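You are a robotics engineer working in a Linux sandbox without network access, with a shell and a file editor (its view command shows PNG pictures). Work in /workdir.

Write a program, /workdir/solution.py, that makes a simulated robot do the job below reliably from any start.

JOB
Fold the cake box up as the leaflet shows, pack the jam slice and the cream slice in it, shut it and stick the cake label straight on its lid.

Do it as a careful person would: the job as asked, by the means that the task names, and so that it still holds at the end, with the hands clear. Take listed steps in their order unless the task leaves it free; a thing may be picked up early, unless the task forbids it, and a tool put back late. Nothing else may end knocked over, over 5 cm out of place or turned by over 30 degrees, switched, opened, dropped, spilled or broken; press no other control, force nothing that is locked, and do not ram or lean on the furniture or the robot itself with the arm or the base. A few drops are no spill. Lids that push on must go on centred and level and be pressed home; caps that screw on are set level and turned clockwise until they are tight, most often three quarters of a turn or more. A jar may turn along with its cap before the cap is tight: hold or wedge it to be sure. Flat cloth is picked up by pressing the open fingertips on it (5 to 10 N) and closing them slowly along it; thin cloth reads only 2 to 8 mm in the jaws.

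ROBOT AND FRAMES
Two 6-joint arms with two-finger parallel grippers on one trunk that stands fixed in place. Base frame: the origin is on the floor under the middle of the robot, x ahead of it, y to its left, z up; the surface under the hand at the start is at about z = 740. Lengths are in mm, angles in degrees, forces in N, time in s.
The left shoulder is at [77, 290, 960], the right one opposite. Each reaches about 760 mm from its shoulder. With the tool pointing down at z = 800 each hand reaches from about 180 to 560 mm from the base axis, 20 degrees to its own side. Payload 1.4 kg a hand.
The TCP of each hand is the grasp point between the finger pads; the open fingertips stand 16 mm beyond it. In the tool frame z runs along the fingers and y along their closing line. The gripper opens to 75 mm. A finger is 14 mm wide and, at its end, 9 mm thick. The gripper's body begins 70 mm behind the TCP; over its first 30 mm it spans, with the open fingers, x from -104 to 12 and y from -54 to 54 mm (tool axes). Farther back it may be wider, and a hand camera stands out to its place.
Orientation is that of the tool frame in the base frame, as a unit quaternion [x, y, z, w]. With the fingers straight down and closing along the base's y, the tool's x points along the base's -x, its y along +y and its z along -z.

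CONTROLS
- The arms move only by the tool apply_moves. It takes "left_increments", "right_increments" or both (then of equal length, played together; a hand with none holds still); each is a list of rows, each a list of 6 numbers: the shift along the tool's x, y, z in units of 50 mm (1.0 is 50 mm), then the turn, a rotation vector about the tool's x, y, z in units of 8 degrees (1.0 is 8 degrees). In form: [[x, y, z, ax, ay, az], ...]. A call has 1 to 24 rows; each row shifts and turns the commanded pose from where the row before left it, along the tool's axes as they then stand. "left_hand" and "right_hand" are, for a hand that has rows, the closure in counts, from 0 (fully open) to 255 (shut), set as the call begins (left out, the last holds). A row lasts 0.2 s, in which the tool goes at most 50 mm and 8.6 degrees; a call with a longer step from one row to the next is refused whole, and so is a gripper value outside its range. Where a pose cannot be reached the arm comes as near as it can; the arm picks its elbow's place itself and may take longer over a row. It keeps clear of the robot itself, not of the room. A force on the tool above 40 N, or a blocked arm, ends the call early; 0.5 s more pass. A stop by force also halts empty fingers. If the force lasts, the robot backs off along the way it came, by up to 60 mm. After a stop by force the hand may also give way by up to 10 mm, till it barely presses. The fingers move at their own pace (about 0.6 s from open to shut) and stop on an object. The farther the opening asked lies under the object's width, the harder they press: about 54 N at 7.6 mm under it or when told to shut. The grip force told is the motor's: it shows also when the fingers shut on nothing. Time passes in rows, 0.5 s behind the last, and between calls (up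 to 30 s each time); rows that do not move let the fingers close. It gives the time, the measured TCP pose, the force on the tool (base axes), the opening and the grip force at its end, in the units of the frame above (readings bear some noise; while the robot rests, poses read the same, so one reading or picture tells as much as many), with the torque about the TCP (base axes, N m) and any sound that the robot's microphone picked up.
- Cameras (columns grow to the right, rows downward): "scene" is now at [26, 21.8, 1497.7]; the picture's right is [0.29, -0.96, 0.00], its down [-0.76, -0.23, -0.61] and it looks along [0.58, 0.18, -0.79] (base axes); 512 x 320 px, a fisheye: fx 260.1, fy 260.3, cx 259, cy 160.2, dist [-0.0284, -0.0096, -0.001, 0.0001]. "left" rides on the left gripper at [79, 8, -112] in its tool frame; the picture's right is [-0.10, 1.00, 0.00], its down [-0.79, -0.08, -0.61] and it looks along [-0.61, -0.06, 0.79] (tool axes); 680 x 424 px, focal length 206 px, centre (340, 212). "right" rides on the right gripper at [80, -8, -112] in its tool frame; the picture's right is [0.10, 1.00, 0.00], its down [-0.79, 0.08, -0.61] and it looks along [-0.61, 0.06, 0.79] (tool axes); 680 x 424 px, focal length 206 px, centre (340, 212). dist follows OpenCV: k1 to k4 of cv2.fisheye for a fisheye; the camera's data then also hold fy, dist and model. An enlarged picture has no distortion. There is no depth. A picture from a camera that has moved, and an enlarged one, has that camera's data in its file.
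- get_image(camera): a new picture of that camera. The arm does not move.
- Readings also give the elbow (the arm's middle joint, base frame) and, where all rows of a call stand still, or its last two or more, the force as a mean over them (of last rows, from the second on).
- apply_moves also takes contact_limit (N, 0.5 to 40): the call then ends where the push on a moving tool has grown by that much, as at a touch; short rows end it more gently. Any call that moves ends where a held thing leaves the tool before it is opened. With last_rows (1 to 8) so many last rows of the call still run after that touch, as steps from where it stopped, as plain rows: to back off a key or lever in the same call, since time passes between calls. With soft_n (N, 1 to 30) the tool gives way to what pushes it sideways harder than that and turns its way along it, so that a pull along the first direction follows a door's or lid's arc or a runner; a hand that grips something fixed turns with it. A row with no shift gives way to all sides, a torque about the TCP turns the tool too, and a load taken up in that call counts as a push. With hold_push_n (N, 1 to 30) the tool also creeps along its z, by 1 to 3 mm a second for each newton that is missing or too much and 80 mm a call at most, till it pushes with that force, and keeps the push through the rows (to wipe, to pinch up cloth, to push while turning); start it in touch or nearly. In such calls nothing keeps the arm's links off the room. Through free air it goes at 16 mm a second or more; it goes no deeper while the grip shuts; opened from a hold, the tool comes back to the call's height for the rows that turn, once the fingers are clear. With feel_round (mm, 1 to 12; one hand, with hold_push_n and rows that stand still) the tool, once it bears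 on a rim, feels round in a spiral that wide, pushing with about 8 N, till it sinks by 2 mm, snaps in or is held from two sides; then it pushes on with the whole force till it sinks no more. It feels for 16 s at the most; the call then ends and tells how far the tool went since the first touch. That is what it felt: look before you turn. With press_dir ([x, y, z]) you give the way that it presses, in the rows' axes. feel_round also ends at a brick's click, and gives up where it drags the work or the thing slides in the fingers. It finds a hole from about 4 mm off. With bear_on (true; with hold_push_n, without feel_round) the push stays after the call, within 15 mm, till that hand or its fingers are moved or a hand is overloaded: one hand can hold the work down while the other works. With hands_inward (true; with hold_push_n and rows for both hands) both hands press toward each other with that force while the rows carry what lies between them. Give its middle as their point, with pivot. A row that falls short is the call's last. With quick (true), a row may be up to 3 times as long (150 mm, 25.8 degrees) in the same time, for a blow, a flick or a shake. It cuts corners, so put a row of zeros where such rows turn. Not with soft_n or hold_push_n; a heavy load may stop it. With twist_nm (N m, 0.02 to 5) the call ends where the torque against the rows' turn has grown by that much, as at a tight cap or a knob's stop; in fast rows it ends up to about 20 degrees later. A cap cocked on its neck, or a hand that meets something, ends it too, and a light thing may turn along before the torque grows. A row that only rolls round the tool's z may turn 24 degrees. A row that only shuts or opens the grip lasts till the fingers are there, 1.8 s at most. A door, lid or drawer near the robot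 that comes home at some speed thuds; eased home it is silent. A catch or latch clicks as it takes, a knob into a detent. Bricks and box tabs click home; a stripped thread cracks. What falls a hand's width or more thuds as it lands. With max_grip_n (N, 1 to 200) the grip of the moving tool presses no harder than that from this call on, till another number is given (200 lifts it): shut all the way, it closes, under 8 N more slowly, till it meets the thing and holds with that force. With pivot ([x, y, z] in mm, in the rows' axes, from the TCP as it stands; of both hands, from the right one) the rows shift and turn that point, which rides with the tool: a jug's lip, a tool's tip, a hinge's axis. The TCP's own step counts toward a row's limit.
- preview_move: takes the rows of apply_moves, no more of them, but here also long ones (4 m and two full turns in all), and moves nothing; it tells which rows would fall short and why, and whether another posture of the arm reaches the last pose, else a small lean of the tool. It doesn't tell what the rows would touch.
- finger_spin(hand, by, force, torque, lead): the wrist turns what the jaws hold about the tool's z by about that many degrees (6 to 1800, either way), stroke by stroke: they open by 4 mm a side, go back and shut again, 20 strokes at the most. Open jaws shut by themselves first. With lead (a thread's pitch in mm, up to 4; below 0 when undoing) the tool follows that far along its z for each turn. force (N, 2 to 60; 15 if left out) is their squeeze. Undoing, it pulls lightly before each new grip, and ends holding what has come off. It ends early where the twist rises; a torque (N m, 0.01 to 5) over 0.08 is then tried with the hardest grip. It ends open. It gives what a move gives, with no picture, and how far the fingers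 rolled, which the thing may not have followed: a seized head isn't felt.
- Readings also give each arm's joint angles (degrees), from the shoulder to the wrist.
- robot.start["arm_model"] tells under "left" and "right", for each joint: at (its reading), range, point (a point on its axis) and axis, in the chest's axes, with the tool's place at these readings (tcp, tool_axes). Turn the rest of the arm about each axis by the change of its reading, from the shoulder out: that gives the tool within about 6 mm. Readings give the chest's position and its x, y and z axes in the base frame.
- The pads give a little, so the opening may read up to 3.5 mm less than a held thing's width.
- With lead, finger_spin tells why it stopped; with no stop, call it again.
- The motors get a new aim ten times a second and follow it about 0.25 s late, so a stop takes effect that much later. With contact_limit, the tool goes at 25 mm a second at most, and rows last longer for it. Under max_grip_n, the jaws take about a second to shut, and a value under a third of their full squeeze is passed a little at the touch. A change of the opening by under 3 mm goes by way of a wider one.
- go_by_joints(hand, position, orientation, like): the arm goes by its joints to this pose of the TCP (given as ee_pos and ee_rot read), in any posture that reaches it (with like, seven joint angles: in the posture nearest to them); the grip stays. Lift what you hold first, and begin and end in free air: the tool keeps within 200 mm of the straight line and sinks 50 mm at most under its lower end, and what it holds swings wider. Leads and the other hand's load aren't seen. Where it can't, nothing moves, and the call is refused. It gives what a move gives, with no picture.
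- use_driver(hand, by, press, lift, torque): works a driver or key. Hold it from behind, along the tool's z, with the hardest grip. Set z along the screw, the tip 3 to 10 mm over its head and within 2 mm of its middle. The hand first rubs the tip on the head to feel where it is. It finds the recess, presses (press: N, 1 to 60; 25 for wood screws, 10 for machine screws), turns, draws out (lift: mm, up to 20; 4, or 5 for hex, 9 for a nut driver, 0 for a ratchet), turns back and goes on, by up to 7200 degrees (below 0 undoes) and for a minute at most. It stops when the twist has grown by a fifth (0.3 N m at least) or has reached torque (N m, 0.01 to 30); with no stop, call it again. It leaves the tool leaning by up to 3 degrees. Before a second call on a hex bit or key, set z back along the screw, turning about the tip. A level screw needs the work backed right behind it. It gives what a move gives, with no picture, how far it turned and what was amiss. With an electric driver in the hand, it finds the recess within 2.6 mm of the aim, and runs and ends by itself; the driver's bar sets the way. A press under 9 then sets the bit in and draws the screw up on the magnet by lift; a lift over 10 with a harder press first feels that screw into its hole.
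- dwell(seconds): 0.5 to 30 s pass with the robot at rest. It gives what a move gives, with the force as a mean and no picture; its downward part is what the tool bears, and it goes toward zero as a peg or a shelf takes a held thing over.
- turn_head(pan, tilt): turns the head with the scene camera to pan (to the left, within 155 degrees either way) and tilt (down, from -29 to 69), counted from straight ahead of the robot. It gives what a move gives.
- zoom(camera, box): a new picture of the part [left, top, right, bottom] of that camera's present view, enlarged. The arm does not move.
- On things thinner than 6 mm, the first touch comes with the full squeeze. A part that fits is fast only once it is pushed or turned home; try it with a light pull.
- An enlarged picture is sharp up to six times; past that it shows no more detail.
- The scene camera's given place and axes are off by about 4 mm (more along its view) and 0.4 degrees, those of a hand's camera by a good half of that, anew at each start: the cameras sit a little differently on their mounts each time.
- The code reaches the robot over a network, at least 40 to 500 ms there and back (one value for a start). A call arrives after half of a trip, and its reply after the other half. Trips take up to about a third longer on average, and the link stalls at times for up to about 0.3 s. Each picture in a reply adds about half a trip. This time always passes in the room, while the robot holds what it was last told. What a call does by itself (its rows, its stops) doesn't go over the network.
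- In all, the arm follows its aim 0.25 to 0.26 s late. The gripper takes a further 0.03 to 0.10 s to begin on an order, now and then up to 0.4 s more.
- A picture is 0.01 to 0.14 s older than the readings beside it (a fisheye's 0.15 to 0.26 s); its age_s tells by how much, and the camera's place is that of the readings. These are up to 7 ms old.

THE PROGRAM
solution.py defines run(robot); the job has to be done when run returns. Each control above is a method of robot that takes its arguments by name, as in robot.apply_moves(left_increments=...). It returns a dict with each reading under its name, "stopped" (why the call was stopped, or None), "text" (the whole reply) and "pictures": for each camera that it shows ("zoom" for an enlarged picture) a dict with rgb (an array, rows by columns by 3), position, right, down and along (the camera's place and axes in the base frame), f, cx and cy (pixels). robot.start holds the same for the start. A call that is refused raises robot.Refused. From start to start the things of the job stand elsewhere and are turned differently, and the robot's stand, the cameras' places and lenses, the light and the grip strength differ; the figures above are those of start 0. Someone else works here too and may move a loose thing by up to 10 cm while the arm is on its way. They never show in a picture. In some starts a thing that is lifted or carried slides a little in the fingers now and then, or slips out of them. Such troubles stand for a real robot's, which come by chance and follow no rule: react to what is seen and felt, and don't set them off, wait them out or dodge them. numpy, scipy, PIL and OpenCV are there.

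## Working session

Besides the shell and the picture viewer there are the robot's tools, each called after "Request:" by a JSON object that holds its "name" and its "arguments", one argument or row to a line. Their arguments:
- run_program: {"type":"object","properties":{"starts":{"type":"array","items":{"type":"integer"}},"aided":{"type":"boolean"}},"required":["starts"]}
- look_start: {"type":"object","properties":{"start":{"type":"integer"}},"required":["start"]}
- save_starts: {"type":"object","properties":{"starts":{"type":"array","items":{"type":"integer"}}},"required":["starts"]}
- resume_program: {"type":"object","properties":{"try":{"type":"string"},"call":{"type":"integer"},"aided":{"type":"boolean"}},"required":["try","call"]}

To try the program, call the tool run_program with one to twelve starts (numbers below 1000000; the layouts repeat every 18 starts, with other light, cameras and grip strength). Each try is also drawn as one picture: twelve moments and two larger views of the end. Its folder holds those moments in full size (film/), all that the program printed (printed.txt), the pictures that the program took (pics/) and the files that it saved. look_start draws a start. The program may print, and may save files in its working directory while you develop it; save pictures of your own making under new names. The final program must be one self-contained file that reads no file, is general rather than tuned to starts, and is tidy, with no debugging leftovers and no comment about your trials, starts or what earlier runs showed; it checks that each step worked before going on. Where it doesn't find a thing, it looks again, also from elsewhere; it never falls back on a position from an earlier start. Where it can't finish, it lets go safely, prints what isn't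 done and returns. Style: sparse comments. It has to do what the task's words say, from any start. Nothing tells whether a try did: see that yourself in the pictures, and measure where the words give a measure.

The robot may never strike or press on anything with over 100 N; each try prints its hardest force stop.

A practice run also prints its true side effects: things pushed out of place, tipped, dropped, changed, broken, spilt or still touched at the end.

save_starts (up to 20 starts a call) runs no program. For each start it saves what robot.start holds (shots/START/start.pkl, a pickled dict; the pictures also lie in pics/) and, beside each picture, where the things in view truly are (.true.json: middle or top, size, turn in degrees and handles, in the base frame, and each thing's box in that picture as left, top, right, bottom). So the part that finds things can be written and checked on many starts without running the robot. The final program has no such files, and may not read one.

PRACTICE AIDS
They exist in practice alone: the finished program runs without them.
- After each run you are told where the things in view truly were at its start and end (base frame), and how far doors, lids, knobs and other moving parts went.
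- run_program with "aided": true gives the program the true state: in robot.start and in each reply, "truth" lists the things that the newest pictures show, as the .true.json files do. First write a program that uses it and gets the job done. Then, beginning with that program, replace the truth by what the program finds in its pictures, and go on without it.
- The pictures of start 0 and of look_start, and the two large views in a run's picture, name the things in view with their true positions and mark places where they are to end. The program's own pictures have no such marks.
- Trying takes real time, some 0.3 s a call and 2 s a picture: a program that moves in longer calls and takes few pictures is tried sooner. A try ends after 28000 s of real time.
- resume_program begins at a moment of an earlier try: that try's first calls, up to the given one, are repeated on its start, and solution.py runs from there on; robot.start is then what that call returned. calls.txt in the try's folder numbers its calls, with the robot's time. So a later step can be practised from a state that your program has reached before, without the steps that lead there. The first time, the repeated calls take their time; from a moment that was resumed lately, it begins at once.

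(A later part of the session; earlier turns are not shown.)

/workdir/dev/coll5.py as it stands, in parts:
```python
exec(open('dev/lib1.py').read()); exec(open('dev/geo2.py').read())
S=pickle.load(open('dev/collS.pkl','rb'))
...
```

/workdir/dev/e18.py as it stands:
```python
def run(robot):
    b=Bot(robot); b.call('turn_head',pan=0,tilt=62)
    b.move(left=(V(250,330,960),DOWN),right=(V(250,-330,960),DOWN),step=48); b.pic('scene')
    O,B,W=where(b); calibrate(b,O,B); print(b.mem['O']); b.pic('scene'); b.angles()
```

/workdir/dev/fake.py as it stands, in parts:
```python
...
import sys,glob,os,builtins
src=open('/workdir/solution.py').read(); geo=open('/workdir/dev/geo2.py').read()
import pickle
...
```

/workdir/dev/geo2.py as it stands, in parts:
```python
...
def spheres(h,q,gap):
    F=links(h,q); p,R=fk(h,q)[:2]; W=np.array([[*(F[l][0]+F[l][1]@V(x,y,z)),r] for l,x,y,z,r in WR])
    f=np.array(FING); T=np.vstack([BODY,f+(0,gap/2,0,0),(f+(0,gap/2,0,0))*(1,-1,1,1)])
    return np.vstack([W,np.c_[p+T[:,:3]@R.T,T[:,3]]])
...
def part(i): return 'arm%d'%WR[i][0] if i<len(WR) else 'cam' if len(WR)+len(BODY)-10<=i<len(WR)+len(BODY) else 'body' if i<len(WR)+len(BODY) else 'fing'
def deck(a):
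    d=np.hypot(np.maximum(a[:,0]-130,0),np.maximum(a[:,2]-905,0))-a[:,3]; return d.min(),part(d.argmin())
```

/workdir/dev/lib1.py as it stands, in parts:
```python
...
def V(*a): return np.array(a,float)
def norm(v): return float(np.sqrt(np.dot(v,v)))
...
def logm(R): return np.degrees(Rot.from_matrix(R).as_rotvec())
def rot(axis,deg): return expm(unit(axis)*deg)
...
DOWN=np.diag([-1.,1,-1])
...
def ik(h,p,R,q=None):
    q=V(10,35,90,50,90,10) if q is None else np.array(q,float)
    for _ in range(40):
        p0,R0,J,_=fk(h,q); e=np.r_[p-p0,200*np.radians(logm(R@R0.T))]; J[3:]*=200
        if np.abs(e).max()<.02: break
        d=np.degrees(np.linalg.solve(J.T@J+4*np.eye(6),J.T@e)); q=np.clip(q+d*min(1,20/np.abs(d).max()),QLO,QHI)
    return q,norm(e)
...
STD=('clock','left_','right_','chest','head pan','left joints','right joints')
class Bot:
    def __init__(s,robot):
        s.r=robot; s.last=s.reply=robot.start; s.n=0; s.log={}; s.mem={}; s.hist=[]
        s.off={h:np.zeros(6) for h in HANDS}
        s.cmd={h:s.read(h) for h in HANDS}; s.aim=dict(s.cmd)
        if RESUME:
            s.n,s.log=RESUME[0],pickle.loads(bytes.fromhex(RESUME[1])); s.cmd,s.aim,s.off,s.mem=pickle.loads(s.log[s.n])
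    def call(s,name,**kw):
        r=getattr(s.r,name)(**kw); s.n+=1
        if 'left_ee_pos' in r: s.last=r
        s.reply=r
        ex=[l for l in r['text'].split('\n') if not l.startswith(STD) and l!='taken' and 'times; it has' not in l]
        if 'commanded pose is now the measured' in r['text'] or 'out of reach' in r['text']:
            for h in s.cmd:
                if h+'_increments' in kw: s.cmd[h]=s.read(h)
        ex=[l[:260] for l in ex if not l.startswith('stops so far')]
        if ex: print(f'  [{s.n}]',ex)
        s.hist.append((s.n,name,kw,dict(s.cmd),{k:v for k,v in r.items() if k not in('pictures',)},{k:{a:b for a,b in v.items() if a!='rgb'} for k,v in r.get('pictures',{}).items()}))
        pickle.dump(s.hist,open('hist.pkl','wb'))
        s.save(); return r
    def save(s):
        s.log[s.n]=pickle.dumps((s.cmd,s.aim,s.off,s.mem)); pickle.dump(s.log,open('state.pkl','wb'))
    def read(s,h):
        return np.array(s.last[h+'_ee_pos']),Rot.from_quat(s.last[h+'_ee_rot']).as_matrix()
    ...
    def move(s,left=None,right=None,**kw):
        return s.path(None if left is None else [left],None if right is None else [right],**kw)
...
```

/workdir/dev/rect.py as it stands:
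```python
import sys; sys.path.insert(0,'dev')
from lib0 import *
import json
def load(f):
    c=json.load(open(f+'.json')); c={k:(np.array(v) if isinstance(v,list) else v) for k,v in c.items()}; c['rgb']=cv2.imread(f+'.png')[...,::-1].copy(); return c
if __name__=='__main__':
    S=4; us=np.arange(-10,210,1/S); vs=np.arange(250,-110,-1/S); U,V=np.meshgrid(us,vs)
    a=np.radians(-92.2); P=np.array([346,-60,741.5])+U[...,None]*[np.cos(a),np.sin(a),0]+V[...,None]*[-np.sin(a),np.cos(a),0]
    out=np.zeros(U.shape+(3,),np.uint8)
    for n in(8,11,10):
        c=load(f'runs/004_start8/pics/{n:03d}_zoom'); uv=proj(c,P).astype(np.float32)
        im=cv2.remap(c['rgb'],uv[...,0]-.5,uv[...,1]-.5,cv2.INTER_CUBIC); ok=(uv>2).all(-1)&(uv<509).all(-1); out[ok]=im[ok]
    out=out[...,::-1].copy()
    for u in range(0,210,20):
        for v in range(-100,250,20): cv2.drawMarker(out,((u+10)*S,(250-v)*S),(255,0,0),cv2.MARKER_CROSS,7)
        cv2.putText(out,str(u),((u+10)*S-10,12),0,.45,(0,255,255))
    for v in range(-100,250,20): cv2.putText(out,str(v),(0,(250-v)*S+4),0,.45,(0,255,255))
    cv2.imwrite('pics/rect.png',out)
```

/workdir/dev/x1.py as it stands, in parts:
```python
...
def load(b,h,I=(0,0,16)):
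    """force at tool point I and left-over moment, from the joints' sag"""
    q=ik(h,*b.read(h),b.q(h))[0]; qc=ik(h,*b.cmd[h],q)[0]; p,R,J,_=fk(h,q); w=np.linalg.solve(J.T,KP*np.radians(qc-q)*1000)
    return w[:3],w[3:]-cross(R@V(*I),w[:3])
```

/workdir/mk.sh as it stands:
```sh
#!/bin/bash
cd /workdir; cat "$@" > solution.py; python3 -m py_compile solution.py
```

Request:
{"name": "resume_program", "arguments": {
  "try": "029_start2",
  "call": 26,
  "aided": true
}}

```text
start 2: the program ran to its end; ended at 73 s after 21 calls; force stops 1, the hardest at 41 N; side effects: none; picture: runs/032_start2/film.png
truly, at the start (base frame, mm): cake box middle [313.0, -47.0, 741.0], turned -83.0 degrees; jam slice middle [420.0, 278.0, 753.0], turned -59.0 degrees; cake box inside top [317.0, -47.0, 742.0], turned -83.0 degrees; cream slice middle [436.0, 150.0, 753.0], turned 60.0 degrees; cake label middle [436.0, -386.0, 815.0], turned -119.0 degrees; cake box left inner wall middle [293.0, 120.0, 741.0], turned to -0.0 degrees (shut 90.0, open 0.0); cake box left wall top middle [297.0, 92.0, 741.0], turned to -0.0 degrees (shut 90.0, open 0.0); cake box left outer wall middle [300.0, 64.0, 741.0], turned to -0.0 degrees (shut 90.0, open 0.0); cake box left back ear middle [371.0, 64.0, 741.0], turned to 0.0 degrees (shut 90.0, open 0.0); cake box left front ear middle [231.0, 47.0, 741.0], turned to -0.0 degrees (shut 90.0, open 0.0); cake box right outer wall middle [327.0, -158.0, 741.0], turned to -0.0 degrees (shut 90.0, open 0.0); cake box left lid wing middle [445.0, 66.0, 741.0], turned to 0.0 degrees (shut 90.0, open 0.0); cake box right front ear middle [256.0, -158.0, 741.0], turned to -0.0 degrees (shut 90.0, open 0.0); cake box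 right wall top middle [330.0, -186.0, 741.0], turned to -0.0 degrees (shut 90.0, open 0.0); cake box right back ear middle [395.0, -141.0, 741.0], turned to 0.0 degrees (shut 90.0, open 0.0); cake box front wall middle [242.0, -56.0, 741.0], turned to 0.0 degrees (shut 90.0, open 0.0)
truly, at the end (base frame, mm): cake box middle [328.0, -35.0, 741.0], turned -82.0 degrees; jam slice middle [420.0, 278.0, 753.0], turned -59.0 degrees; cake box inside top [332.0, -34.0, 742.0], turned -82.0 degrees; cream slice middle [436.0, 150.0, 753.0], turned 60.0 degrees; cake label middle [436.0, -386.0, 815.0], turned -119.0 degrees; cake box back wall middle [399.0, -25.0, 741.0], turned to 0.0 degrees (shut 90.0, open 0.0); cake box front wall middle [257.0, -45.0, 741.0], turned to 0.1 degrees (shut 90.0, open 0.0); cake box right front ear middle [272.0, -147.0, 741.0], turned to 0.0 degrees (shut 90.0, open 0.0); cake box left outer wall middle [312.0, 76.0, 741.0], turned to 0.0 degrees (shut 90.0, open 0.0); cake box right outer wall middle [343.0, -146.0, 741.0], turned to 0.0 degrees (shut 90.0, open 0.0); cake box left back ear middle [383.0, 77.0, 741.0], turned to 0.1 degrees (shut 90.0, open 0.0); cake box right back ear middle [411.0, -127.0, 741.0], turned to 0.1 degrees (shut 90.0, open 0.0); cake box lid middle [469.0, -15.0, 741.0], turned to -0.0 degrees (shut 90.0, open 0.0); cake box right wall top middle [347.0, -174.0, 741.0], turned to -0.0 degrees (shut 90.0, open 0.0); cake box left front ear middle [244.0, 57.0, 741.0], turned to 0.0 degrees (shut 90.0, open 0.0); cake box left wall top middle [308.0, 104.0, 741.0], turned to -0.0 degrees (shut 90.0, open 0.0)
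truly, parts that move: cake box left inner wall turns from 90 (shut) to 0 (open) degrees: -0 at the start, -0 to -0 on the way, -0 at the end; cake box left wall top turns from 90 (shut) to 0 (open) degrees: -0 at the start, -0 to -0 on the way, -0 at the end; cake box left outer wall turns from 90 (shut) to 0 (open) degrees: -0 at the start, -0 to -0 on the way, 0 at the end; cake box left back ear turns from 90 (shut) to 0 (open) degrees: 0 at the start, 0 to 0.1 on the way, 0.1 at the end; cake box left front ear turns from 90 (shut) to 0 (open) degrees: -0 at the start, -0 to -0 on the way, 0 at the end; cake box right outer wall turns from 90 (shut) to 0 (open) degrees: -0 at the start, -0 to 0.1 on the way, 0 at the end; cake box left lid wing turns from 90 (shut) to 0 (open) degrees: 0 at the start, 0 to 0 on the way, 0 at the end; cake box right front ear turns from 90 (shut) to 0 (open) degrees: -0 at the start, -0 to -0 on the way, 0 at the end
by 22.0 mm and 5.0 degrees)"]
  [34] ["right hand out of reach, approached as far as the arm can: row 1 (row 1: the arm would meet the robot's body; short by 28.0 mm and 5.0 degrees)"]
  [35] ["right hand out of reach, approached as far as the arm can: row 1 (row 1: the arm would meet the robot's body; short by 28.0 mm and 5.0 degrees)"]
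  [36] ["right hand out of reach, approached as far as the arm can: row 1 (row 1: the arm would meet the robot's body; short by 7.0 mm and 1.0 degrees)"]
[36] in r [  53.  -103.3   30.1] lean [25.2  1.1] err [0. 0. 0.] [0. 0. 0.] F [ 6.3 -4.6 13.1] q [ 44   6 148  11  70 -45] gap 0.2 35.6
  [37] ['stopped in row 10 (right hand): the force on the tool passed its limit at 41 N (the readings are from after the stop) (hand on the other arm); the commanded pose is now the measured one']
     8 [ 56.3 -93.1  29.1] [0.1] Fn 0.0 P 0.0 ([318.0, -44.0, 741.0], -83.0, 0)
     16 [ 42.6 -57.3  27.7] [0.1] Fn -5.4 P 10.9 ([326.0, -36.0, 741.0], -82.0, 0)
     25 [ 42.9 -56.7  28.3] [0.1] Fn 5.1 P 7.3 ([327.0, -36.0, 741.0], -82.0, 0)
  [40] ['right hand out of reach, approached as far as the arm can: row 1 (row 1: the arm would meet the other arm; short by 5.0 mm and 0.0 degrees)']
     35 [ 42.9 -56.6  28.4] [0.1] Fn 0.0 P 0.0 ([327.0, -36.0, 741.0], -82.0, 0)
  [41] ['right hand out of reach, approached as far as the arm can: row 1 (row 1: the arm would meet the other arm; short by 6.0 mm and 1.0 degrees)']
     45 [ 42.9 -56.6  28.4] [0.1] Fn 0.0 P 0.0 ([327.0, -36.0, 741.0], -82.0, 0)
  [42] ['right hand out of reach, approached as far as the arm can: row 1 (row 1: the arm would meet the other arm; short by 6.0 mm and 1.0 degrees)']
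     55 [ 42.9 -56.5  28.4] [0.1] Fn 0.0 P 0.0 ([327.0, -36.0, 741.0], -82.0, 0)
  [43] ['right hand out of reach, approached as far as the arm can: row 1 (row 1: the arm would meet the other arm; short by 6.0 mm and 1.0 degrees)']
     65 [ 42.8 -56.5  28.4] [0.1] Fn 0.0 P 0.0 ([327.0, -36.0, 741.0], -82.0, 0)
  [44] ['right hand out of reach, approached as far as the arm can: row 1 (row 1: the arm would meet the other arm; short by 11.0 mm and 4.0 degrees)']
   rest [0.1] ([327.0, -36.0, 741.0], -82.0, 0)
  [45] ['left hand out of reach, approached as far as the arm can: row 4 (row 4: the arm would meet the other arm; short by 3.0 mm and 1.0 degrees)']
  [46] ['left hand out of reach, approached as far as the arm can: row 1 (row 1: the arm would meet the other arm; short by 22.0 mm and 6.0 degrees)']
```

```bash
cd /workdir && python3 - <<'E'
s=open('dev/lib1.py').read()
s=s.replace("        s.save(); return r\n","        s.save()\n        if s.strict and name=='apply_moves' and (r['stopped'] or 'out of reach' in r['text']): raise RuntimeError('cut short')\n        return r\n").replace("class Bot:\n","class Bot:\n    strict=True\n")
open('dev/lib1.py','w').write(s)
E
cat > dev/e22.py <<'E'
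def run(robot):
    b=Bot(robot); rng=np.random.default_rng(6); out=[]
    b.move(left=(V(250,450,950),DOWN),right=(V(380,-150,900),DOWN),left_hand=0,right_hand=0,hold=2)
    def rows(h,ps):
        p0,R0=b.cmd[h]; o=[]
        for p,R in ps:
            o.append([float(x) for x in(*(R0.T@(p-p0)/50),*(logm(R0.T@R)/8))]); p0,R0=p,R
        return o
    while len(out)<450:
        R=rot(X,rng.uniform(-10,50))@rot(Y,rng.uniform(-65,15))@rot(Z,rng.uniform(-50,130))@DOWN
        far=V(460,rng.uniform(-250,80),rng.uniform(740,880)); far[0]=min(460,77+np.sqrt(480**2-(far[1]+290)**2)-2.5*np.degrees(np.arcsin(R[0,2]))*-1); pb=V(120,*far[1:])
        if ik('right',far,R)[1]>.1: continue
        r=robot.preview_move(right_increments=rows('right',[(far,R),(pb,R)]))
        out.append((far,pb,R,r['text']))
    pickle.dump(out,open('deck.pkl','wb'))
E
./mk.sh dev/lib1.py dev/e22.py
```

```text
(no output)
```

Request:
{"name": "run_program", "arguments": {
  "starts": [2],
  "aided": true
}}

```text
start 2: the program crashed; ended at 3 s after 1 calls; force stops 0; side effects: none; picture: runs/033_start2/film.png
truly, at the start (base frame, mm): cake box middle [313.0, -47.0, 741.0], turned -83.0 degrees; jam slice middle [420.0, 278.0, 753.0], turned -59.0 degrees; cake box inside top [317.0, -47.0, 742.0], turned -83.0 degrees; cream slice middle [436.0, 150.0, 753.0], turned 60.0 degrees; cake label middle [436.0, -386.0, 815.0], turned -119.0 degrees; cake box left inner wall middle [293.0, 120.0, 741.0], turned to -0.0 degrees (shut 90.0, open 0.0); cake box left wall top middle [297.0, 92.0, 741.0], turned to -0.0 degrees (shut 90.0, open 0.0); cake box left outer wall middle [300.0, 64.0, 741.0], turned to -0.0 degrees (shut 90.0, open 0.0); cake box left back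 ear middle [371.0, 64.0, 741.0], turned to 0.0 degrees (shut 90.0, open 0.0); cake box left front ear middle [231.0, 47.0, 741.0], turned to -0.0 degrees (shut 90.0, open 0.0); cake box right outer wall middle [327.0, -158.0, 741.0], turned to -0.0 degrees (shut 90.0, open 0.0); cake box left lid wing middle [445.0, 66.0, 741.0], turned to 0.0 degrees (shut 90.0, open 0.0); cake box right front ear middle [256.0, -158.0, 741.0], turned to -0.0 degrees (shut 90.0, open 0.0); cake box right wall top middle [330.0, -186.0, 741.0], turned to -0.0 degrees (shut 90.0, open 0.0); cake box right back ear middle [395.0, -141.0, 741.0], turned to 0.0 degrees (shut 90.0, open 0.0); cake box front wall middle [242.0, -56.0, 741.0], turned to 0.0 degrees (shut 90.0, open 0.0)
truly, at the end (base frame, mm): cake box middle [313.0, -47.0, 741.0], turned -83.0 degrees; jam slice middle [420.0, 278.0, 753.0], turned -59.0 degrees; cake box inside top [317.0, -47.0, 742.0], turned -83.0 degrees; cream slice middle [436.0, 150.0, 753.0], turned 60.0 degrees; cake label middle [436.0, -386.0, 815.0], turned -119.0 degrees; cake box right back ear middle [395.0, -141.0, 741.0], turned to 0.0 degrees (shut 90.0, open 0.0); cake box right outer wall middle [327.0, -158.0, 741.0], turned to -0.0 degrees (shut 90.0, open 0.0); cake box right wall top middle [330.0, -186.0, 741.0], turned to -0.0 degrees (shut 90.0, open 0.0); cake box right inner wall middle [333.0, -214.0, 741.0], turned to -0.0 degrees (shut 90.0, open 0.0); cake box right lid wing middle [468.0, -126.0, 741.0], turned to 0.0 degrees (shut 90.0, open 0.0); cake box back wall middle [385.0, -39.0, 741.0], turned to -0.0 degrees (shut 90.0, open 0.0); cake box right front ear middle [256.0, -158.0, 741.0], turned to -0.0 degrees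 (shut 90.0, open 0.0); cake box lid middle [455.0, -30.0, 741.0], turned to -0.0 degrees (shut 90.0, open 0.0); cake box front wall middle [242.0, -56.0, 741.0], turned to 0.0 degrees (shut 90.0, open 0.0); cake box tuck flap middle [523.0, -22.0, 741.0], turned to -0.0 degrees (shut 90.0, open 0.0); cake box left back ear middle [371.0, 64.0, 741.0], turned to 0.0 degrees (shut 90.0, open 0.0)
truly, parts that move: cake box left inner wall turns from 90 (shut) to 0 (open) degrees: -0 at the start, -0 to -0 on the way, -0 at the end; cake box left wall top turns from 90 (shut) to 0 (open) degrees: -0 at the start, -0 to -0 on the way, -0 at the end; cake box left outer wall turns from 90 (shut) to 0 (open) degrees: -0 at the start, -0 to -0 on the way, -0 at the end; cake box left back ear turns from 90 (shut) to 0 (open) degrees: 0 at the start, 0 to 0 on the way, 0 at the end; cake box left front ear turns from 90 (shut) to 0 (open) degrees: -0 at the start, -0 to -0 on the way, -0 at the end; cake box right outer wall turns from 90 (shut) to 0 (open) degrees: -0 at the start, -0 to -0 on the way, -0 at the end; cake box left lid wing turns from 90 (shut) to 0 (open) degrees: 0 at the start, 0 to 0 on the way, 0 at the end; cake box right front ear turns from 90 (shut) to 0 (open) degrees: -0 at the start, -0 to -0 on the way, -0 at the end
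  [1] ['the left forearm leant on something, up to 10 N', 'stopped in row 11 (left hand): the arm was blocked (forearm on something outside); the commanded pose is now the measured one']
Traceback (most recent call last):
  File "solution.py", line 139, in run
    b.move(left=(V(250,450,950),DOWN),right=(V(380,-150,900),DOWN),left_hand=0,right_hand=0,hold=2)
    ~~~~~~^^^^^^^^^^^^^^^^^^^^^^^^^^^^^^^^^^^^^^^^^^^^^^^^^^^^^^^^^^^^^^^^^^^^^^^^^^^^^^^^^^^^^^^^^
  File "solution.py", line 109, in move
    return s.path(None if left is None else [left],None if right is None else [right],**kw)
           ~~~~~~^^^^^^^^^^^^^^^^^^^^^^^^^^^^^^^^^^^^^^^^^^^^^^^^^^^^^^^^^^^^^^^^^^^^^^^^^^
  File "solution.py", line 105, in path
    s.call('apply_moves',**{h+'_increments':r[i:i+24] for h,r in rows.items()},**kw)
    ~~~~~~^^^^^^^^^^^^^^^^^^^^^^^^^^^^^^^^^^^^^^^^^^^^^^^^^^^^^^^^^^^^^^^^^^^^^^^^^^
  File "solution.py", line 68, in call
    if s.strict and name=='apply_moves' and (r['stopped'] or 'out of reach' in r['text']): raise RuntimeError('cut short')
                                                                                           ^^^^^^^^^^^^^^^^^^^^^^^^^^^^^^^
RuntimeError: cut short
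```

```bash
cd /workdir && sed -i 's/V(250,450,950)/V(250,330,960)/' dev/e22.py && ./mk.sh dev/lib1.py dev/e22.py
```

```text
(no output)
```

Request:
{"name": "run_program", "arguments": {
  "starts": [2]
}}

```text
start 2: the program ran to its end; ended at 76 s after 451 calls; force stops 0; side effects: none; picture: runs/034_start2/film.png
truly, at the start (base frame, mm): cake box middle [313.0, -47.0, 741.0], turned -83.0 degrees; jam slice middle [420.0, 278.0, 753.0], turned -59.0 degrees; cake box inside top [317.0, -47.0, 742.0], turned -83.0 degrees; cream slice middle [436.0, 150.0, 753.0], turned 60.0 degrees; cake label middle [436.0, -386.0, 815.0], turned -119.0 degrees; cake box left inner wall middle [293.0, 120.0, 741.0], turned to -0.0 degrees (shut 90.0, open 0.0); cake box left wall top middle [297.0, 92.0, 741.0], turned to -0.0 degrees (shut 90.0, open 0.0); cake box left outer wall middle [300.0, 64.0, 741.0], turned to -0.0 degrees (shut 90.0, open 0.0); cake box left back ear middle [371.0, 64.0, 741.0], turned to 0.0 degrees (shut 90.0, open 0.0); cake box left front ear middle [231.0, 47.0, 741.0], turned to -0.0 degrees (shut 90.0, open 0.0); cake box right outer wall middle [327.0, -158.0, 741.0], turned to -0.0 degrees (shut 90.0, open 0.0); cake box left lid wing middle [445.0, 66.0, 741.0], turned to 0.0 degrees (shut 90.0, open 0.0); cake box right front ear middle [256.0, -158.0, 741.0], turned to -0.0 degrees (shut 90.0, open 0.0); cake box right wall top middle [330.0, -186.0, 741.0], turned to -0.0 degrees (shut 90.0, open 0.0); cake box right back ear middle [395.0, -141.0, 741.0], turned to 0.0 degrees (shut 90.0, open 0.0); cake box front wall middle [242.0, -56.0, 741.0], turned to 0.0 degrees (shut 90.0, open 0.0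)
truly, at the end (base frame, mm): cake box middle [313.0, -47.0, 741.0], turned -83.0 degrees; jam slice middle [420.0, 278.0, 753.0], turned -59.0 degrees; cake box inside top [317.0, -47.0, 742.0], turned -83.0 degrees; cream slice middle [436.0, 150.0, 753.0], turned 60.0 degrees; cake label middle [436.0, -386.0, 815.0], turned -119.0 degrees; cake box right back ear middle [395.0, -141.0, 741.0], turned to 0.0 degrees (shut 90.0, open 0.0); cake box right outer wall middle [327.0, -158.0, 741.0], turned to -0.0 degrees (shut 90.0, open 0.0); cake box right wall top middle [330.0, -186.0, 741.0], turned to -0.0 degrees (shut 90.0, open 0.0); cake box right inner wall middle [333.0, -214.0, 741.0], turned to -0.0 degrees (shut 90.0, open 0.0); cake box right lid wing middle [468.0, -126.0, 741.0], turned to 0.0 degrees (shut 90.0, open 0.0); cake box back wall middle [385.0, -39.0, 741.0], turned to -0.0 degrees (shut 90.0, open 0.0); cake box right front ear middle [256.0, -158.0, 741.0], turned to -0.0 degrees (shut 90.0, open 0.0); cake box lid middle [455.0, -30.0, 741.0], turned to -0.0 degrees (shut 90.0, open 0.0); cake box front wall middle [242.0, -56.0, 741.0], turned to 0.0 degrees (shut 90.0, open 0.0); cake box tuck flap middle [523.0, -22.0, 741.0], turned to -0.0 degrees (shut 90.0, open 0.0); cake box left back ear middle [371.0, 64.0, 741.0], turned to 0.0 degrees (shut 90.0, open 0.0)
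truly, parts that move: cake box left inner wall turns from 90 (shut) to 0 (open) degrees: -0 at the start, -0 to -0 on the way, -0 at the end; cake box left wall top turns from 90 (shut) to 0 (open) degrees: -0 at the start, -0 to -0 on the way, -0 at the end; cake box left outer wall turns from 90 (shut) to 0 (open) degrees: -0 at the start, -0 to -0 on the way, -0 at the end; cake box left back ear turns from 90 (shut) to 0 (open) degrees: 0 at the start, 0 to 0 on the way, 0 at the end; cake box left front ear turns from 90 (shut) to 0 (open) degrees: -0 at the start, -0 to -0 on the way, -0 at the end; cake box right outer wall turns from 90 (shut) to 0 (open) degrees: -0 at the start, -0 to -0 on the way, -0 at the end; cake box left lid wing turns from 90 (shut) to 0 (open) degrees: 0 at the start, 0 to 0 on the way, 0 at the end; cake box right front ear turns from 90 (shut) to 0 (open) degrees: -0 at the start, -0 to -0 on the way, -0 at the end
```

```bash
cd /workdir && cat > dev/deck1.py <<'E'
exec(open('dev/lib1.py').read()); exec(open('dev/geo2.py').read())
import re,collections
D=pickle.load(open('runs/034_start2/deck.pkl','rb'))
print(collections.Counter(re.sub(r'[-\d.]+','N',d[-1])[:100] for d in D).most_common())
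S=[]
for far,pb,R,t in D:
    m=re.search(r"row 2 \(row 2: the arm would meet the robot's body; short by ([\d.]+) mm and 0",t)
    if m:
        q=ik('right',far,R)[0]
        p=pb+X*float(m.group(1))
        for f in(.5,1): q,e=ik('right',far+(p-far)*f,R,q)
        if e<1: S.append((spheres('right',q,75),p,q))
print(len(S))
from scipy.optimize import least_squares
A=np.array([s[0] for s in S])
def dist(x):
    d=np.linalg.norm(np.maximum(np.stack([A[...,0]-x[0],A[...,2]-x[1],x[2]-A[...,2]],-1),0),axis=-1)+np.minimum(np.maximum(A[...,0]-x[0],np.maximum(A[...,2]-x[1],x[2]-A[...,2])),0)-A[...,3]
    return d
for x0 in([130,905,870],[160,900,700],[150,920,850]):
    r=least_squares(lambda x:dist(x).min(1),x0,loss='soft_l1',f_scale=3); print(r.x,r.cost,np.percentile(r.fun,[1,5,25,50,75,95,99]))
d=dist(r.x)
G=collections.defaultdict(list)
for dd in d: G[part(dd.argmin())].append(dd.min())
for k,v in G.items(): print(k,len(v),np.percentile(v,[5,25,50,75,95]))
for s,dd in sorted(zip(S,d),key=lambda a:a[1].min())[::10]: print(round(dd.min()),part(dd.argmin()),s[0][dd.argmin()],s[1],s[2])
E
python3 dev/deck1.py
```

```text
[("right hand would fall short: row N (row N: the arm would meet the robot's body; short by N mm and N ", 424), ('right hand would fall short: row N (row N: joint N at its end (N is at the shoulder); short by N mm ', 22), ('right hand would fall short: row N (row N: joint N, N at its end (N is at the shoulder); short by N ', 4)]
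424
[ 164.4  866.4 -328.1] 5383.717732221645 [-21.5 -12.5  -4.2  -0.4   4.3  12.8  19.7]
[164.5 865.6 700. ] 5384.075923231256 [-21.6 -12.4  -4.   -0.4   4.4  12.8  20. ]
[164.4 866.4 693.4] 5383.717723965989 [-21.5 -12.5  -4.2  -0.4   4.3  12.8  19.7]
fing 112 [-3.6 -0.5  2.3  8.1 14.5]
cam 189 [-15.2  -8.1  -3.    0.3   3.4]
body 87 [-7.  -2.7  4.2  9.6 17.3]
arm1 15 [-6.  -1.2  1.2 11.3 17.7]
arm2 21 [-11.   -7.1  -1.3   6.1  12.1]
-41 cam [ 130.9 -303.9  779.6    8. ] [ 225.  -188.7  743.5] [  4.2  21.9 167.3 -28.9  46.7 -28.3]
-15 cam [ 114.9 -122.7  859.5    8. ] [229.  -46.4 852.6] [ 71.4  -2.2 147.9  -2.2 122.2  14.3]
-13 cam [ 159.7 -125.6  767.5    8. ] [304.  -74.9 773.2] [ 63.3  29.5 148.8 -39.3 136.7   7.4]
-11 cam [ 161.3 -180.1  858.1    8. ] [234.  -55.2 807.5] [ 49.1   4.6 149.3  -7.8  77.8  -8.2]
-10 cam [ 150.5 -271.5  864.8    8. ] [ 284.  -217.5  812.7] [ 41.3  -5.1 162.3  -8.5 117.2 -14.3]
-9 cam [ 163.6 -346.3  843.2    8. ] [ 231.  -235.6  761.7] [ 13.3   2.9 161.4   2.9  71.3 -45.8]
-7 arm1 [ 179.9 -103.3  882.8   30. ] [373.  -59.6 745.4] [ 49.9  46.9 146.2 -73.8 125.1  18. ]
-7 body [ 162.7 -101.8  861.     5. ] [ 295.  -141.6  871.6] [ 66.1   6.  150.    5.  137.5 -72.2]
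-6 fing [ 161.7 -166.4  863.6    3. ] [ 153.  -126.4  878.2] [ 78.7 -40.6 159.8  31.3 122.6  61.1]
-5 arm1 [161.3   2.  891.1  30. ] [360.   53.7 768.3] [ 65.1  48.8 125.  -52.2 128.3 -36.5]
-5 cam [ 167.6 -169.   858.9    8. ] [ 296.  -100.6  811.2] [ 36.7   3.9 150.9 -12.4  86.5  11.5]
-4 fing [ 100.3 -168.4  865.6    3. ] [ 140.  -184.4  865.7] [ 41.  -10.6 142.7  51.9  72.3 -22. ]
-4 cam [168.7  31.4 832.7   8. ] [320.   53.9 825.2] [ 63.1  25.3 124.6 -11.6 124.6  39.5]
-3 cam [ 169.1 -139.9  833.     8. ] [315.  -98.4 854.1] [ 42.2  -1.  168.  -50.3 102.7  19.5]
-3 body [ 166.6 -157.5  845.2    5. ] [ 288.  -218.3  817.4] [ 49.2   1.4 161.7  -3.  119.9 -73.5]
-2 cam [ 169.9 -152.4  809.     8. ] [ 320.  -137.8  835.6] [ 40.    8.1 173.8 -66.2 110.5  22.1]
-2 cam [170.2   4.3 791.1   8. ] [315.   54.  793.6] [ 70.5  39.5 112.8  -4.4 141.5  16.5]
-2 cam [170.5 -41.1 857.2   8. ] [320.  -16.2 835.3] [ 44.3  15.1 154.7 -48.5  94.4  51.6]
-2 fing [165.8  93.1 858.4   3. ] [186.   58.  839.7] [ 54.   18.8 131.2  -3.4  59.8  40.4]
-1 body [ 168.2 -230.5  840.4    5. ] [ 244.  -179.6  780. ] [ 22.6  -4.1 172.7 -22.2  65.1 -48.3]
-1 cam [171.6  16.9 819.6   8. ] [320.   -8.3 791.8] [ 52.9  38.9 156.4 -75.2 115.2  90.7]
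0 fing [166.9  19.  847.8   3. ] [169.   54.4 871.8] [ 63.   18.2 111.1  36.7  80.9  59.9]
0 cam [172.2  69.4 810.9   8. ] [323.   49.9 829.1] [ 65.6  27.9 137.4 -38.1 137.7  70.3]
0 cam [172.6 -45.8 852.7   8. ] [322.  -75.4 836.7] [ 51.3   5.7 147.3 -10.5 125.8  67. ]
1 cam [ 173.  -229.1  827.8    8. ] [ 317.  -236.7  776.3] [ 22.8   8.  156.5 -14.3 110.   21.8]
1 fing [167.9 -17.1 867.9   3. ] [209.   12.1 867.6] [ 72.5   7.8 125.7  34.2 120.1 113.3]
1 cam [173.5 103.4 834.1   8. ] [314.   77.8 778.9] [ 60.3  33.3 124.3 -12.4 115.9  92.9]
2 body [171.1 -99.7 858.6   5. ] [197.  -38.2 797.9] [ 46.3  15.  139.3  13.7  75.9  74.3]
2 cam [ 174.6 -146.7  854.8    8. ] [ 303.  -130.9  773. ] [ 29.   14.4 145.9  -5.   89.6  41. ]
3 cam [ 175.1 -232.2  837.6    8. ] [ 317.  -246.1  781.8] [ -1.2   6.6 164.4 -27.4  77.6  33. ]
3 cam [ 175.5 -277.1  853.1    8. ] [ 278.  -203.8  766.2] [ -4.7  26.8 143.6   5.6  48.8   7.7]
4 body [ 173.1 -247.3  860.     5. ] [ 212.  -177.7  817.6] [ -0.6   6.9 155.5  17.4  53.   42.1]
4 cam [ 176.9 -268.1  766.1    8. ] [ 322.  -220.2  774.9] [ 38.5  38.4 173.  -87.  122.4 -18. ]
5 body [ 173.7 -139.3  870.8    5. ] [ 267.  -209.9  829.7] [ 45.7 -14.9 163.    5.8 107.3 -57.8]
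6 fing [ 173.7 -223.   779.     3. ] [ 218.  -219.2  783.2] [ 28.5  11.2 143.5  33.   78.3 -62.7]
7 body [173.3 -91.5 874.5   5. ] [261.  -73.6 819.5] [ 47.6   0.4 166.7 -36.3  76.6 -52.9]
8 fing [ 175.3 -191.3  788.5    3. ] [ 203.  -159.5  803.2] [ 28.6   4.2 146.4  28.9  84.4  62. ]
10 fing [ 176.9 -107.3  866.4    3. ] [ 223.  -109.6  827.6] [ 32.5  -5.6 153.3  10.3  51.9 -58.2]
10 fing [176.  102.5 873.1   3. ] [253.   65.6 854.1] [ 76.1  28.1 106.7  23.9 118.6 -31.1]
11 fing [176.3  -5.2 874.4   3. ] [256.  -41.7 831.6] [ 64.6  10.4 134.   12.9 103.2 -41.5]
12 body [181.6 -15.9 855.7   5. ] [239.  -72.6 761.5] [ 52.5  20.8 135.9  10.1  81.1 -42.1]
16 arm1 [ 154.2 -137.6  912.6   30. ] [ 359.  -178.9  802.7] [ 49.1  35.9 157.8 -55.3 134.  -96.4]
20 body [179.2  21.5 886.4   5. ] [262.  -36.2 814.3] [ 60.   27.9 109.6  42.2  92.3 -55.4]
```

```bash
cd /workdir
sed -i 's/a\[:,0\]-130,0),np.maximum(a\[:,2\]-905,0)/a[:,0]-166,0),np.maximum(a[:,2]-866,0)/' dev/geo2.py; python3 dev/lay.py; python3 -c "
import json
for i in range(18):
    T={}
    for cc in ['scene','left','right']:
        for t in json.load(open(f'shots/{i}/pics/000_{cc}.true.json'))['things']: T[t['name']]=t
    print(i,*[(T[n]['centre'][:2],T[n]['yaw']) for n in('cake box','jam slice','cream slice','cake label')])
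" | sed 's/\.0//g'
```

```text
0 ([426, -38], -120) ([343, 174], -146) ([386, 272], -6) ([473, -425], -106)
1 ([476, -134], -90) ([411, 244], 110) ([523, 289], -120) ([497, -486], -68)
2 ([313, -47], -83) ([420, 278], -59) ([436, 150], 60) ([436, -386], -119)
3 ([407, -41], -89) ([354, 199], -63) ([621, 228], -139) ([468, -371], -108)
4 ([460, 22], -63) ([529, 290], -35) ([421, 293], 67) ([502, -325], -66)
5 ([320, -40], -117) ([238, 159], -88) ([375, 386], 69) ([353, -340], -98)
6 ([459, -125], -57) ([643, 74], -158) ([425, 264], 128) ([480, -500], -75)
7 ([379, -127], 55) ([387, 147], -86) ([286, 151], -1) ([322, -426], -68)
8 ([346, -60], -92) ([418, 227], 145) ([318, 160], 158) ([471, -385], -67)
9 ([426, -101], -87) ([325, 173], 31) ([491, 178], 36) ([411, -347], -123)
10 ([427, -31], -57) ([444, 286], -169) ([578, 171], -43) ([336, -307], -120)
11 ([463, -60], 103) ([464, 190], -115) ([286, 113], 99) ([452, -402], -86)
12 ([348, -58], -117) ([409, 214], -17) ([520, 174], 35) ([346, -393], -117)
13 ([466, -9], -108) ([516, 182], 4) ([400, 182], 41) ([414, -450], -68)
14 ([442, 21], -96) ([642, 169], 116) ([507, 240], -115) ([553, -289], -89)
15 ([453, -2], -122) ([392, 184], -40) ([605, 166], -84) ([537, -475], -76)
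16 ([403, 99], -80) ([377, 354], 61) ([541, 383], 16) ([378, -337], -83)
17 ([383, -158], -83) ([549, 160], 99) ([303, 168], 44) ([427, -468], -89)
```

View /workdir/pics/m.png

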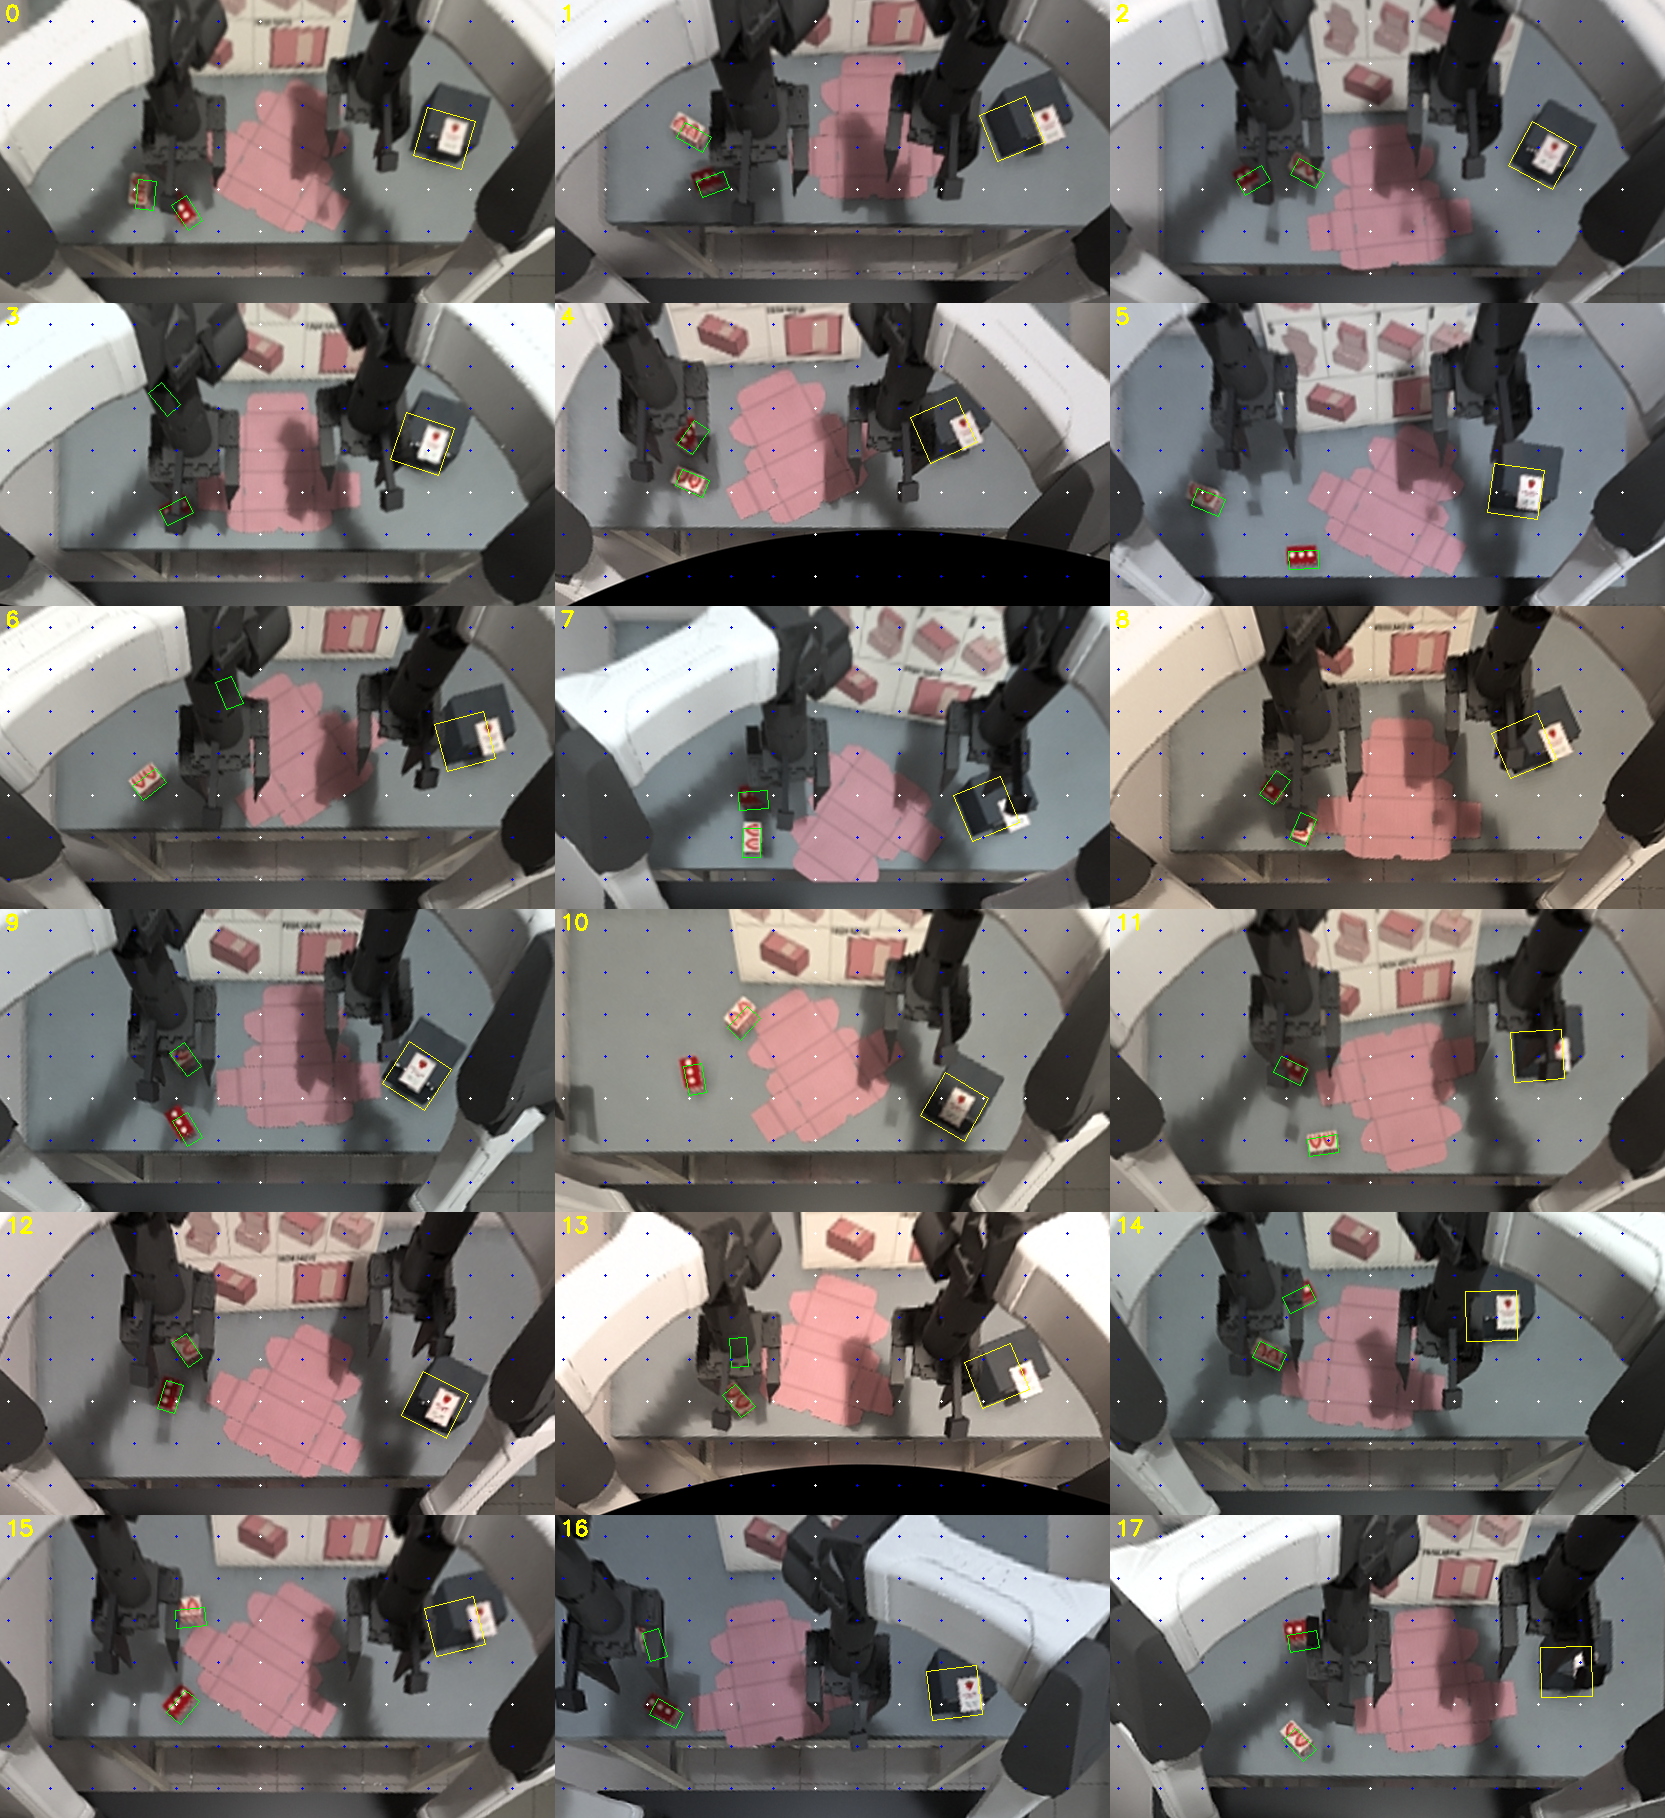

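```bash
cd /workdir && ./mk.sh dev/lib1.py dev/x0.py dev/vis0.py dev/cal.py dev/e18.py
```

```text
(no output)
```

Request:
{"name": "run_program", "arguments": {
  "starts": [3],
  "aided": true
}}

```text
start 3: the program ran to its end; ended at 40 s after 26 calls; force stops 0; side effects: none; picture: runs/035_start3/film.png
truly, at the start (base frame, mm): cake box middle [407.0, -41.0, 741.0], turned -89.0 degrees; jam slice middle [354.0, 199.0, 753.0], turned -63.0 degrees; cake box inside top [411.0, -41.0, 742.0], turned -89.0 degrees; cream slice middle [621.0, 228.0, 753.0], turned -139.0 degrees; cake label middle [468.0, -371.0, 815.0], turned -108.0 degrees; cake box right front ear middle [339.0, -145.0, 741.0], turned to -0.0 degrees (shut 90.0, open 0.0); cake box left front ear middle [335.0, 61.0, 741.0], turned to -0.0 degrees (shut 90.0, open 0.0); cake box right outer wall middle [409.0, -153.0, 741.0], turned to -0.0 degrees (shut 90.0, open 0.0); cake box right wall top middle [409.0, -181.0, 741.0], turned to -0.0 degrees (shut 90.0, open 0.0); cake box front wall middle [335.0, -42.0, 741.0], turned to 0.0 degrees (shut 90.0, open 0.0); cake box right inner wall middle [410.0, -209.0, 741.0], turned to -0.0 degrees (shut 90.0, open 0.0); cake box left outer wall middle [405.0, 71.0, 741.0], turned to -0.0 degrees (shut 90.0, open 0.0); cake box left wall top middle [405.0, 99.0, 741.0], turned to -0.0 degrees (shut 90.0, open 0.0); cake box left inner wall middle [404.0, 127.0, 741.0], turned to -0.0 degrees (shut 90.0, open 0.0); cake box right back ear middle [479.0, -143.0, 741.0], turned to 0.0 degrees (shut 90.0, open 0.0); cake box left back ear middle [475.0, 63.0, 741.0], turned to 0.0 degrees (shut 90.0, open 0.0)
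truly, at the end (base frame, mm): cake box middle [407.0, -41.0, 741.0], turned -89.0 degrees; jam slice middle [354.0, 199.0, 753.0], turned -63.0 degrees; cake box inside top [411.0, -41.0, 742.0], turned -89.0 degrees; cream slice middle [621.0, 228.0, 753.0], turned -139.0 degrees; cake label middle [468.0, -371.0, 815.0], turned -108.0 degrees; cake box right inner wall middle [410.0, -209.0, 741.0], turned to -0.0 degrees (shut 90.0, open 0.0); cake box right front ear middle [339.0, -145.0, 741.0], turned to -0.0 degrees (shut 90.0, open 0.0); cake box right wall top middle [409.0, -181.0, 741.0], turned to -0.0 degrees (shut 90.0, open 0.0); cake box right outer wall middle [409.0, -153.0, 741.0], turned to -0.0 degrees (shut 90.0, open 0.0); label feeder middle [513.0, -386.0, 777.0], turned -108.0 degrees; cake box left inner wall middle [404.0, 127.0, 741.0], turned to -0.0 degrees (shut 90.0, open 0.0); cake box left wall top middle [405.0, 99.0, 741.0], turned to -0.0 degrees (shut 90.0, open 0.0); cake box left front ear middle [335.0, 61.0, 741.0], turned to -0.0 degrees (shut 90.0, open 0.0); cake box right back ear middle [479.0, -143.0, 741.0], turned to 0.0 degrees (shut 90.0, open 0.0); cake box front wall middle [335.0, -42.0, 741.0], turned to 0.0 degrees (shut 90.0, open 0.0); cake box left outer wall middle [405.0, 71.0, 741.0], turned to -0.0 degrees (shut 90.0, open 0.0)
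truly, parts that move: cake box right front ear turns from 90 (shut) to 0 (open) degrees: -0 at the start, -0 to -0 on the way, -0 at the end; cake box left front ear turns from 90 (shut) to 0 (open) degrees: -0 at the start, -0 to -0 on the way, -0 at the end; cake box right outer wall turns from 90 (shut) to 0 (open) degrees: -0 at the start, -0 to -0 on the way, -0 at the end; cake box right wall top turns from 90 (shut) to 0 (open) degrees: -0 at the start, -0 to -0 on the way, -0 at the end; cake box front wall turns from 90 (shut) to 0 (open) degrees: 0 at the start, 0 to 0 on the way, 0 at the end; cake box right inner wall turns from 90 (shut) to 0 (open) degrees: -0 at the start, -0 to -0 on the way, -0 at the end; cake box left outer wall turns from 90 (shut) to 0 (open) degrees: -0 at the start, -0 to -0 on the way, -0 at the end; cake box left wall top turns from 90 (shut) to 0 (open) degrees: -0 at the start, -0 to -0 on the way, -0 at the end
right 201 204 0.2
right 166 168 0.24
right 155 156 0.2
right 161 164 0.23
right 184 188 0.24
left 167 169 0.21
left 109 110 0.21
left 168 170 0.2
left 157 161 0.25
left 207 211 0.27
[0.52 1.2  0.68] 
 [-0.19  0.22 -0.14  1.22  0.7   0.7   1.07 -0.29 -0.75  0.3   0.12  0.01] 
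 [ 0.97 -0.2   0.23 -0.78  0.74 -4.42 -1.11 -0.93  0.43 -0.19  0.06  0.02] rms 0.5398128292722107
[407.5 -39.8 740. ]
[26]  [407.0, -41.0, 741.0] -89.0 0 {'fw': 0, 'lfe': 0, 'liw': 0, 'low': 0, 'lwt': 0, 'rbe': 0, 'rfe': 0, 'riw': 0, 'row': 0, 'rwt': 0}
```

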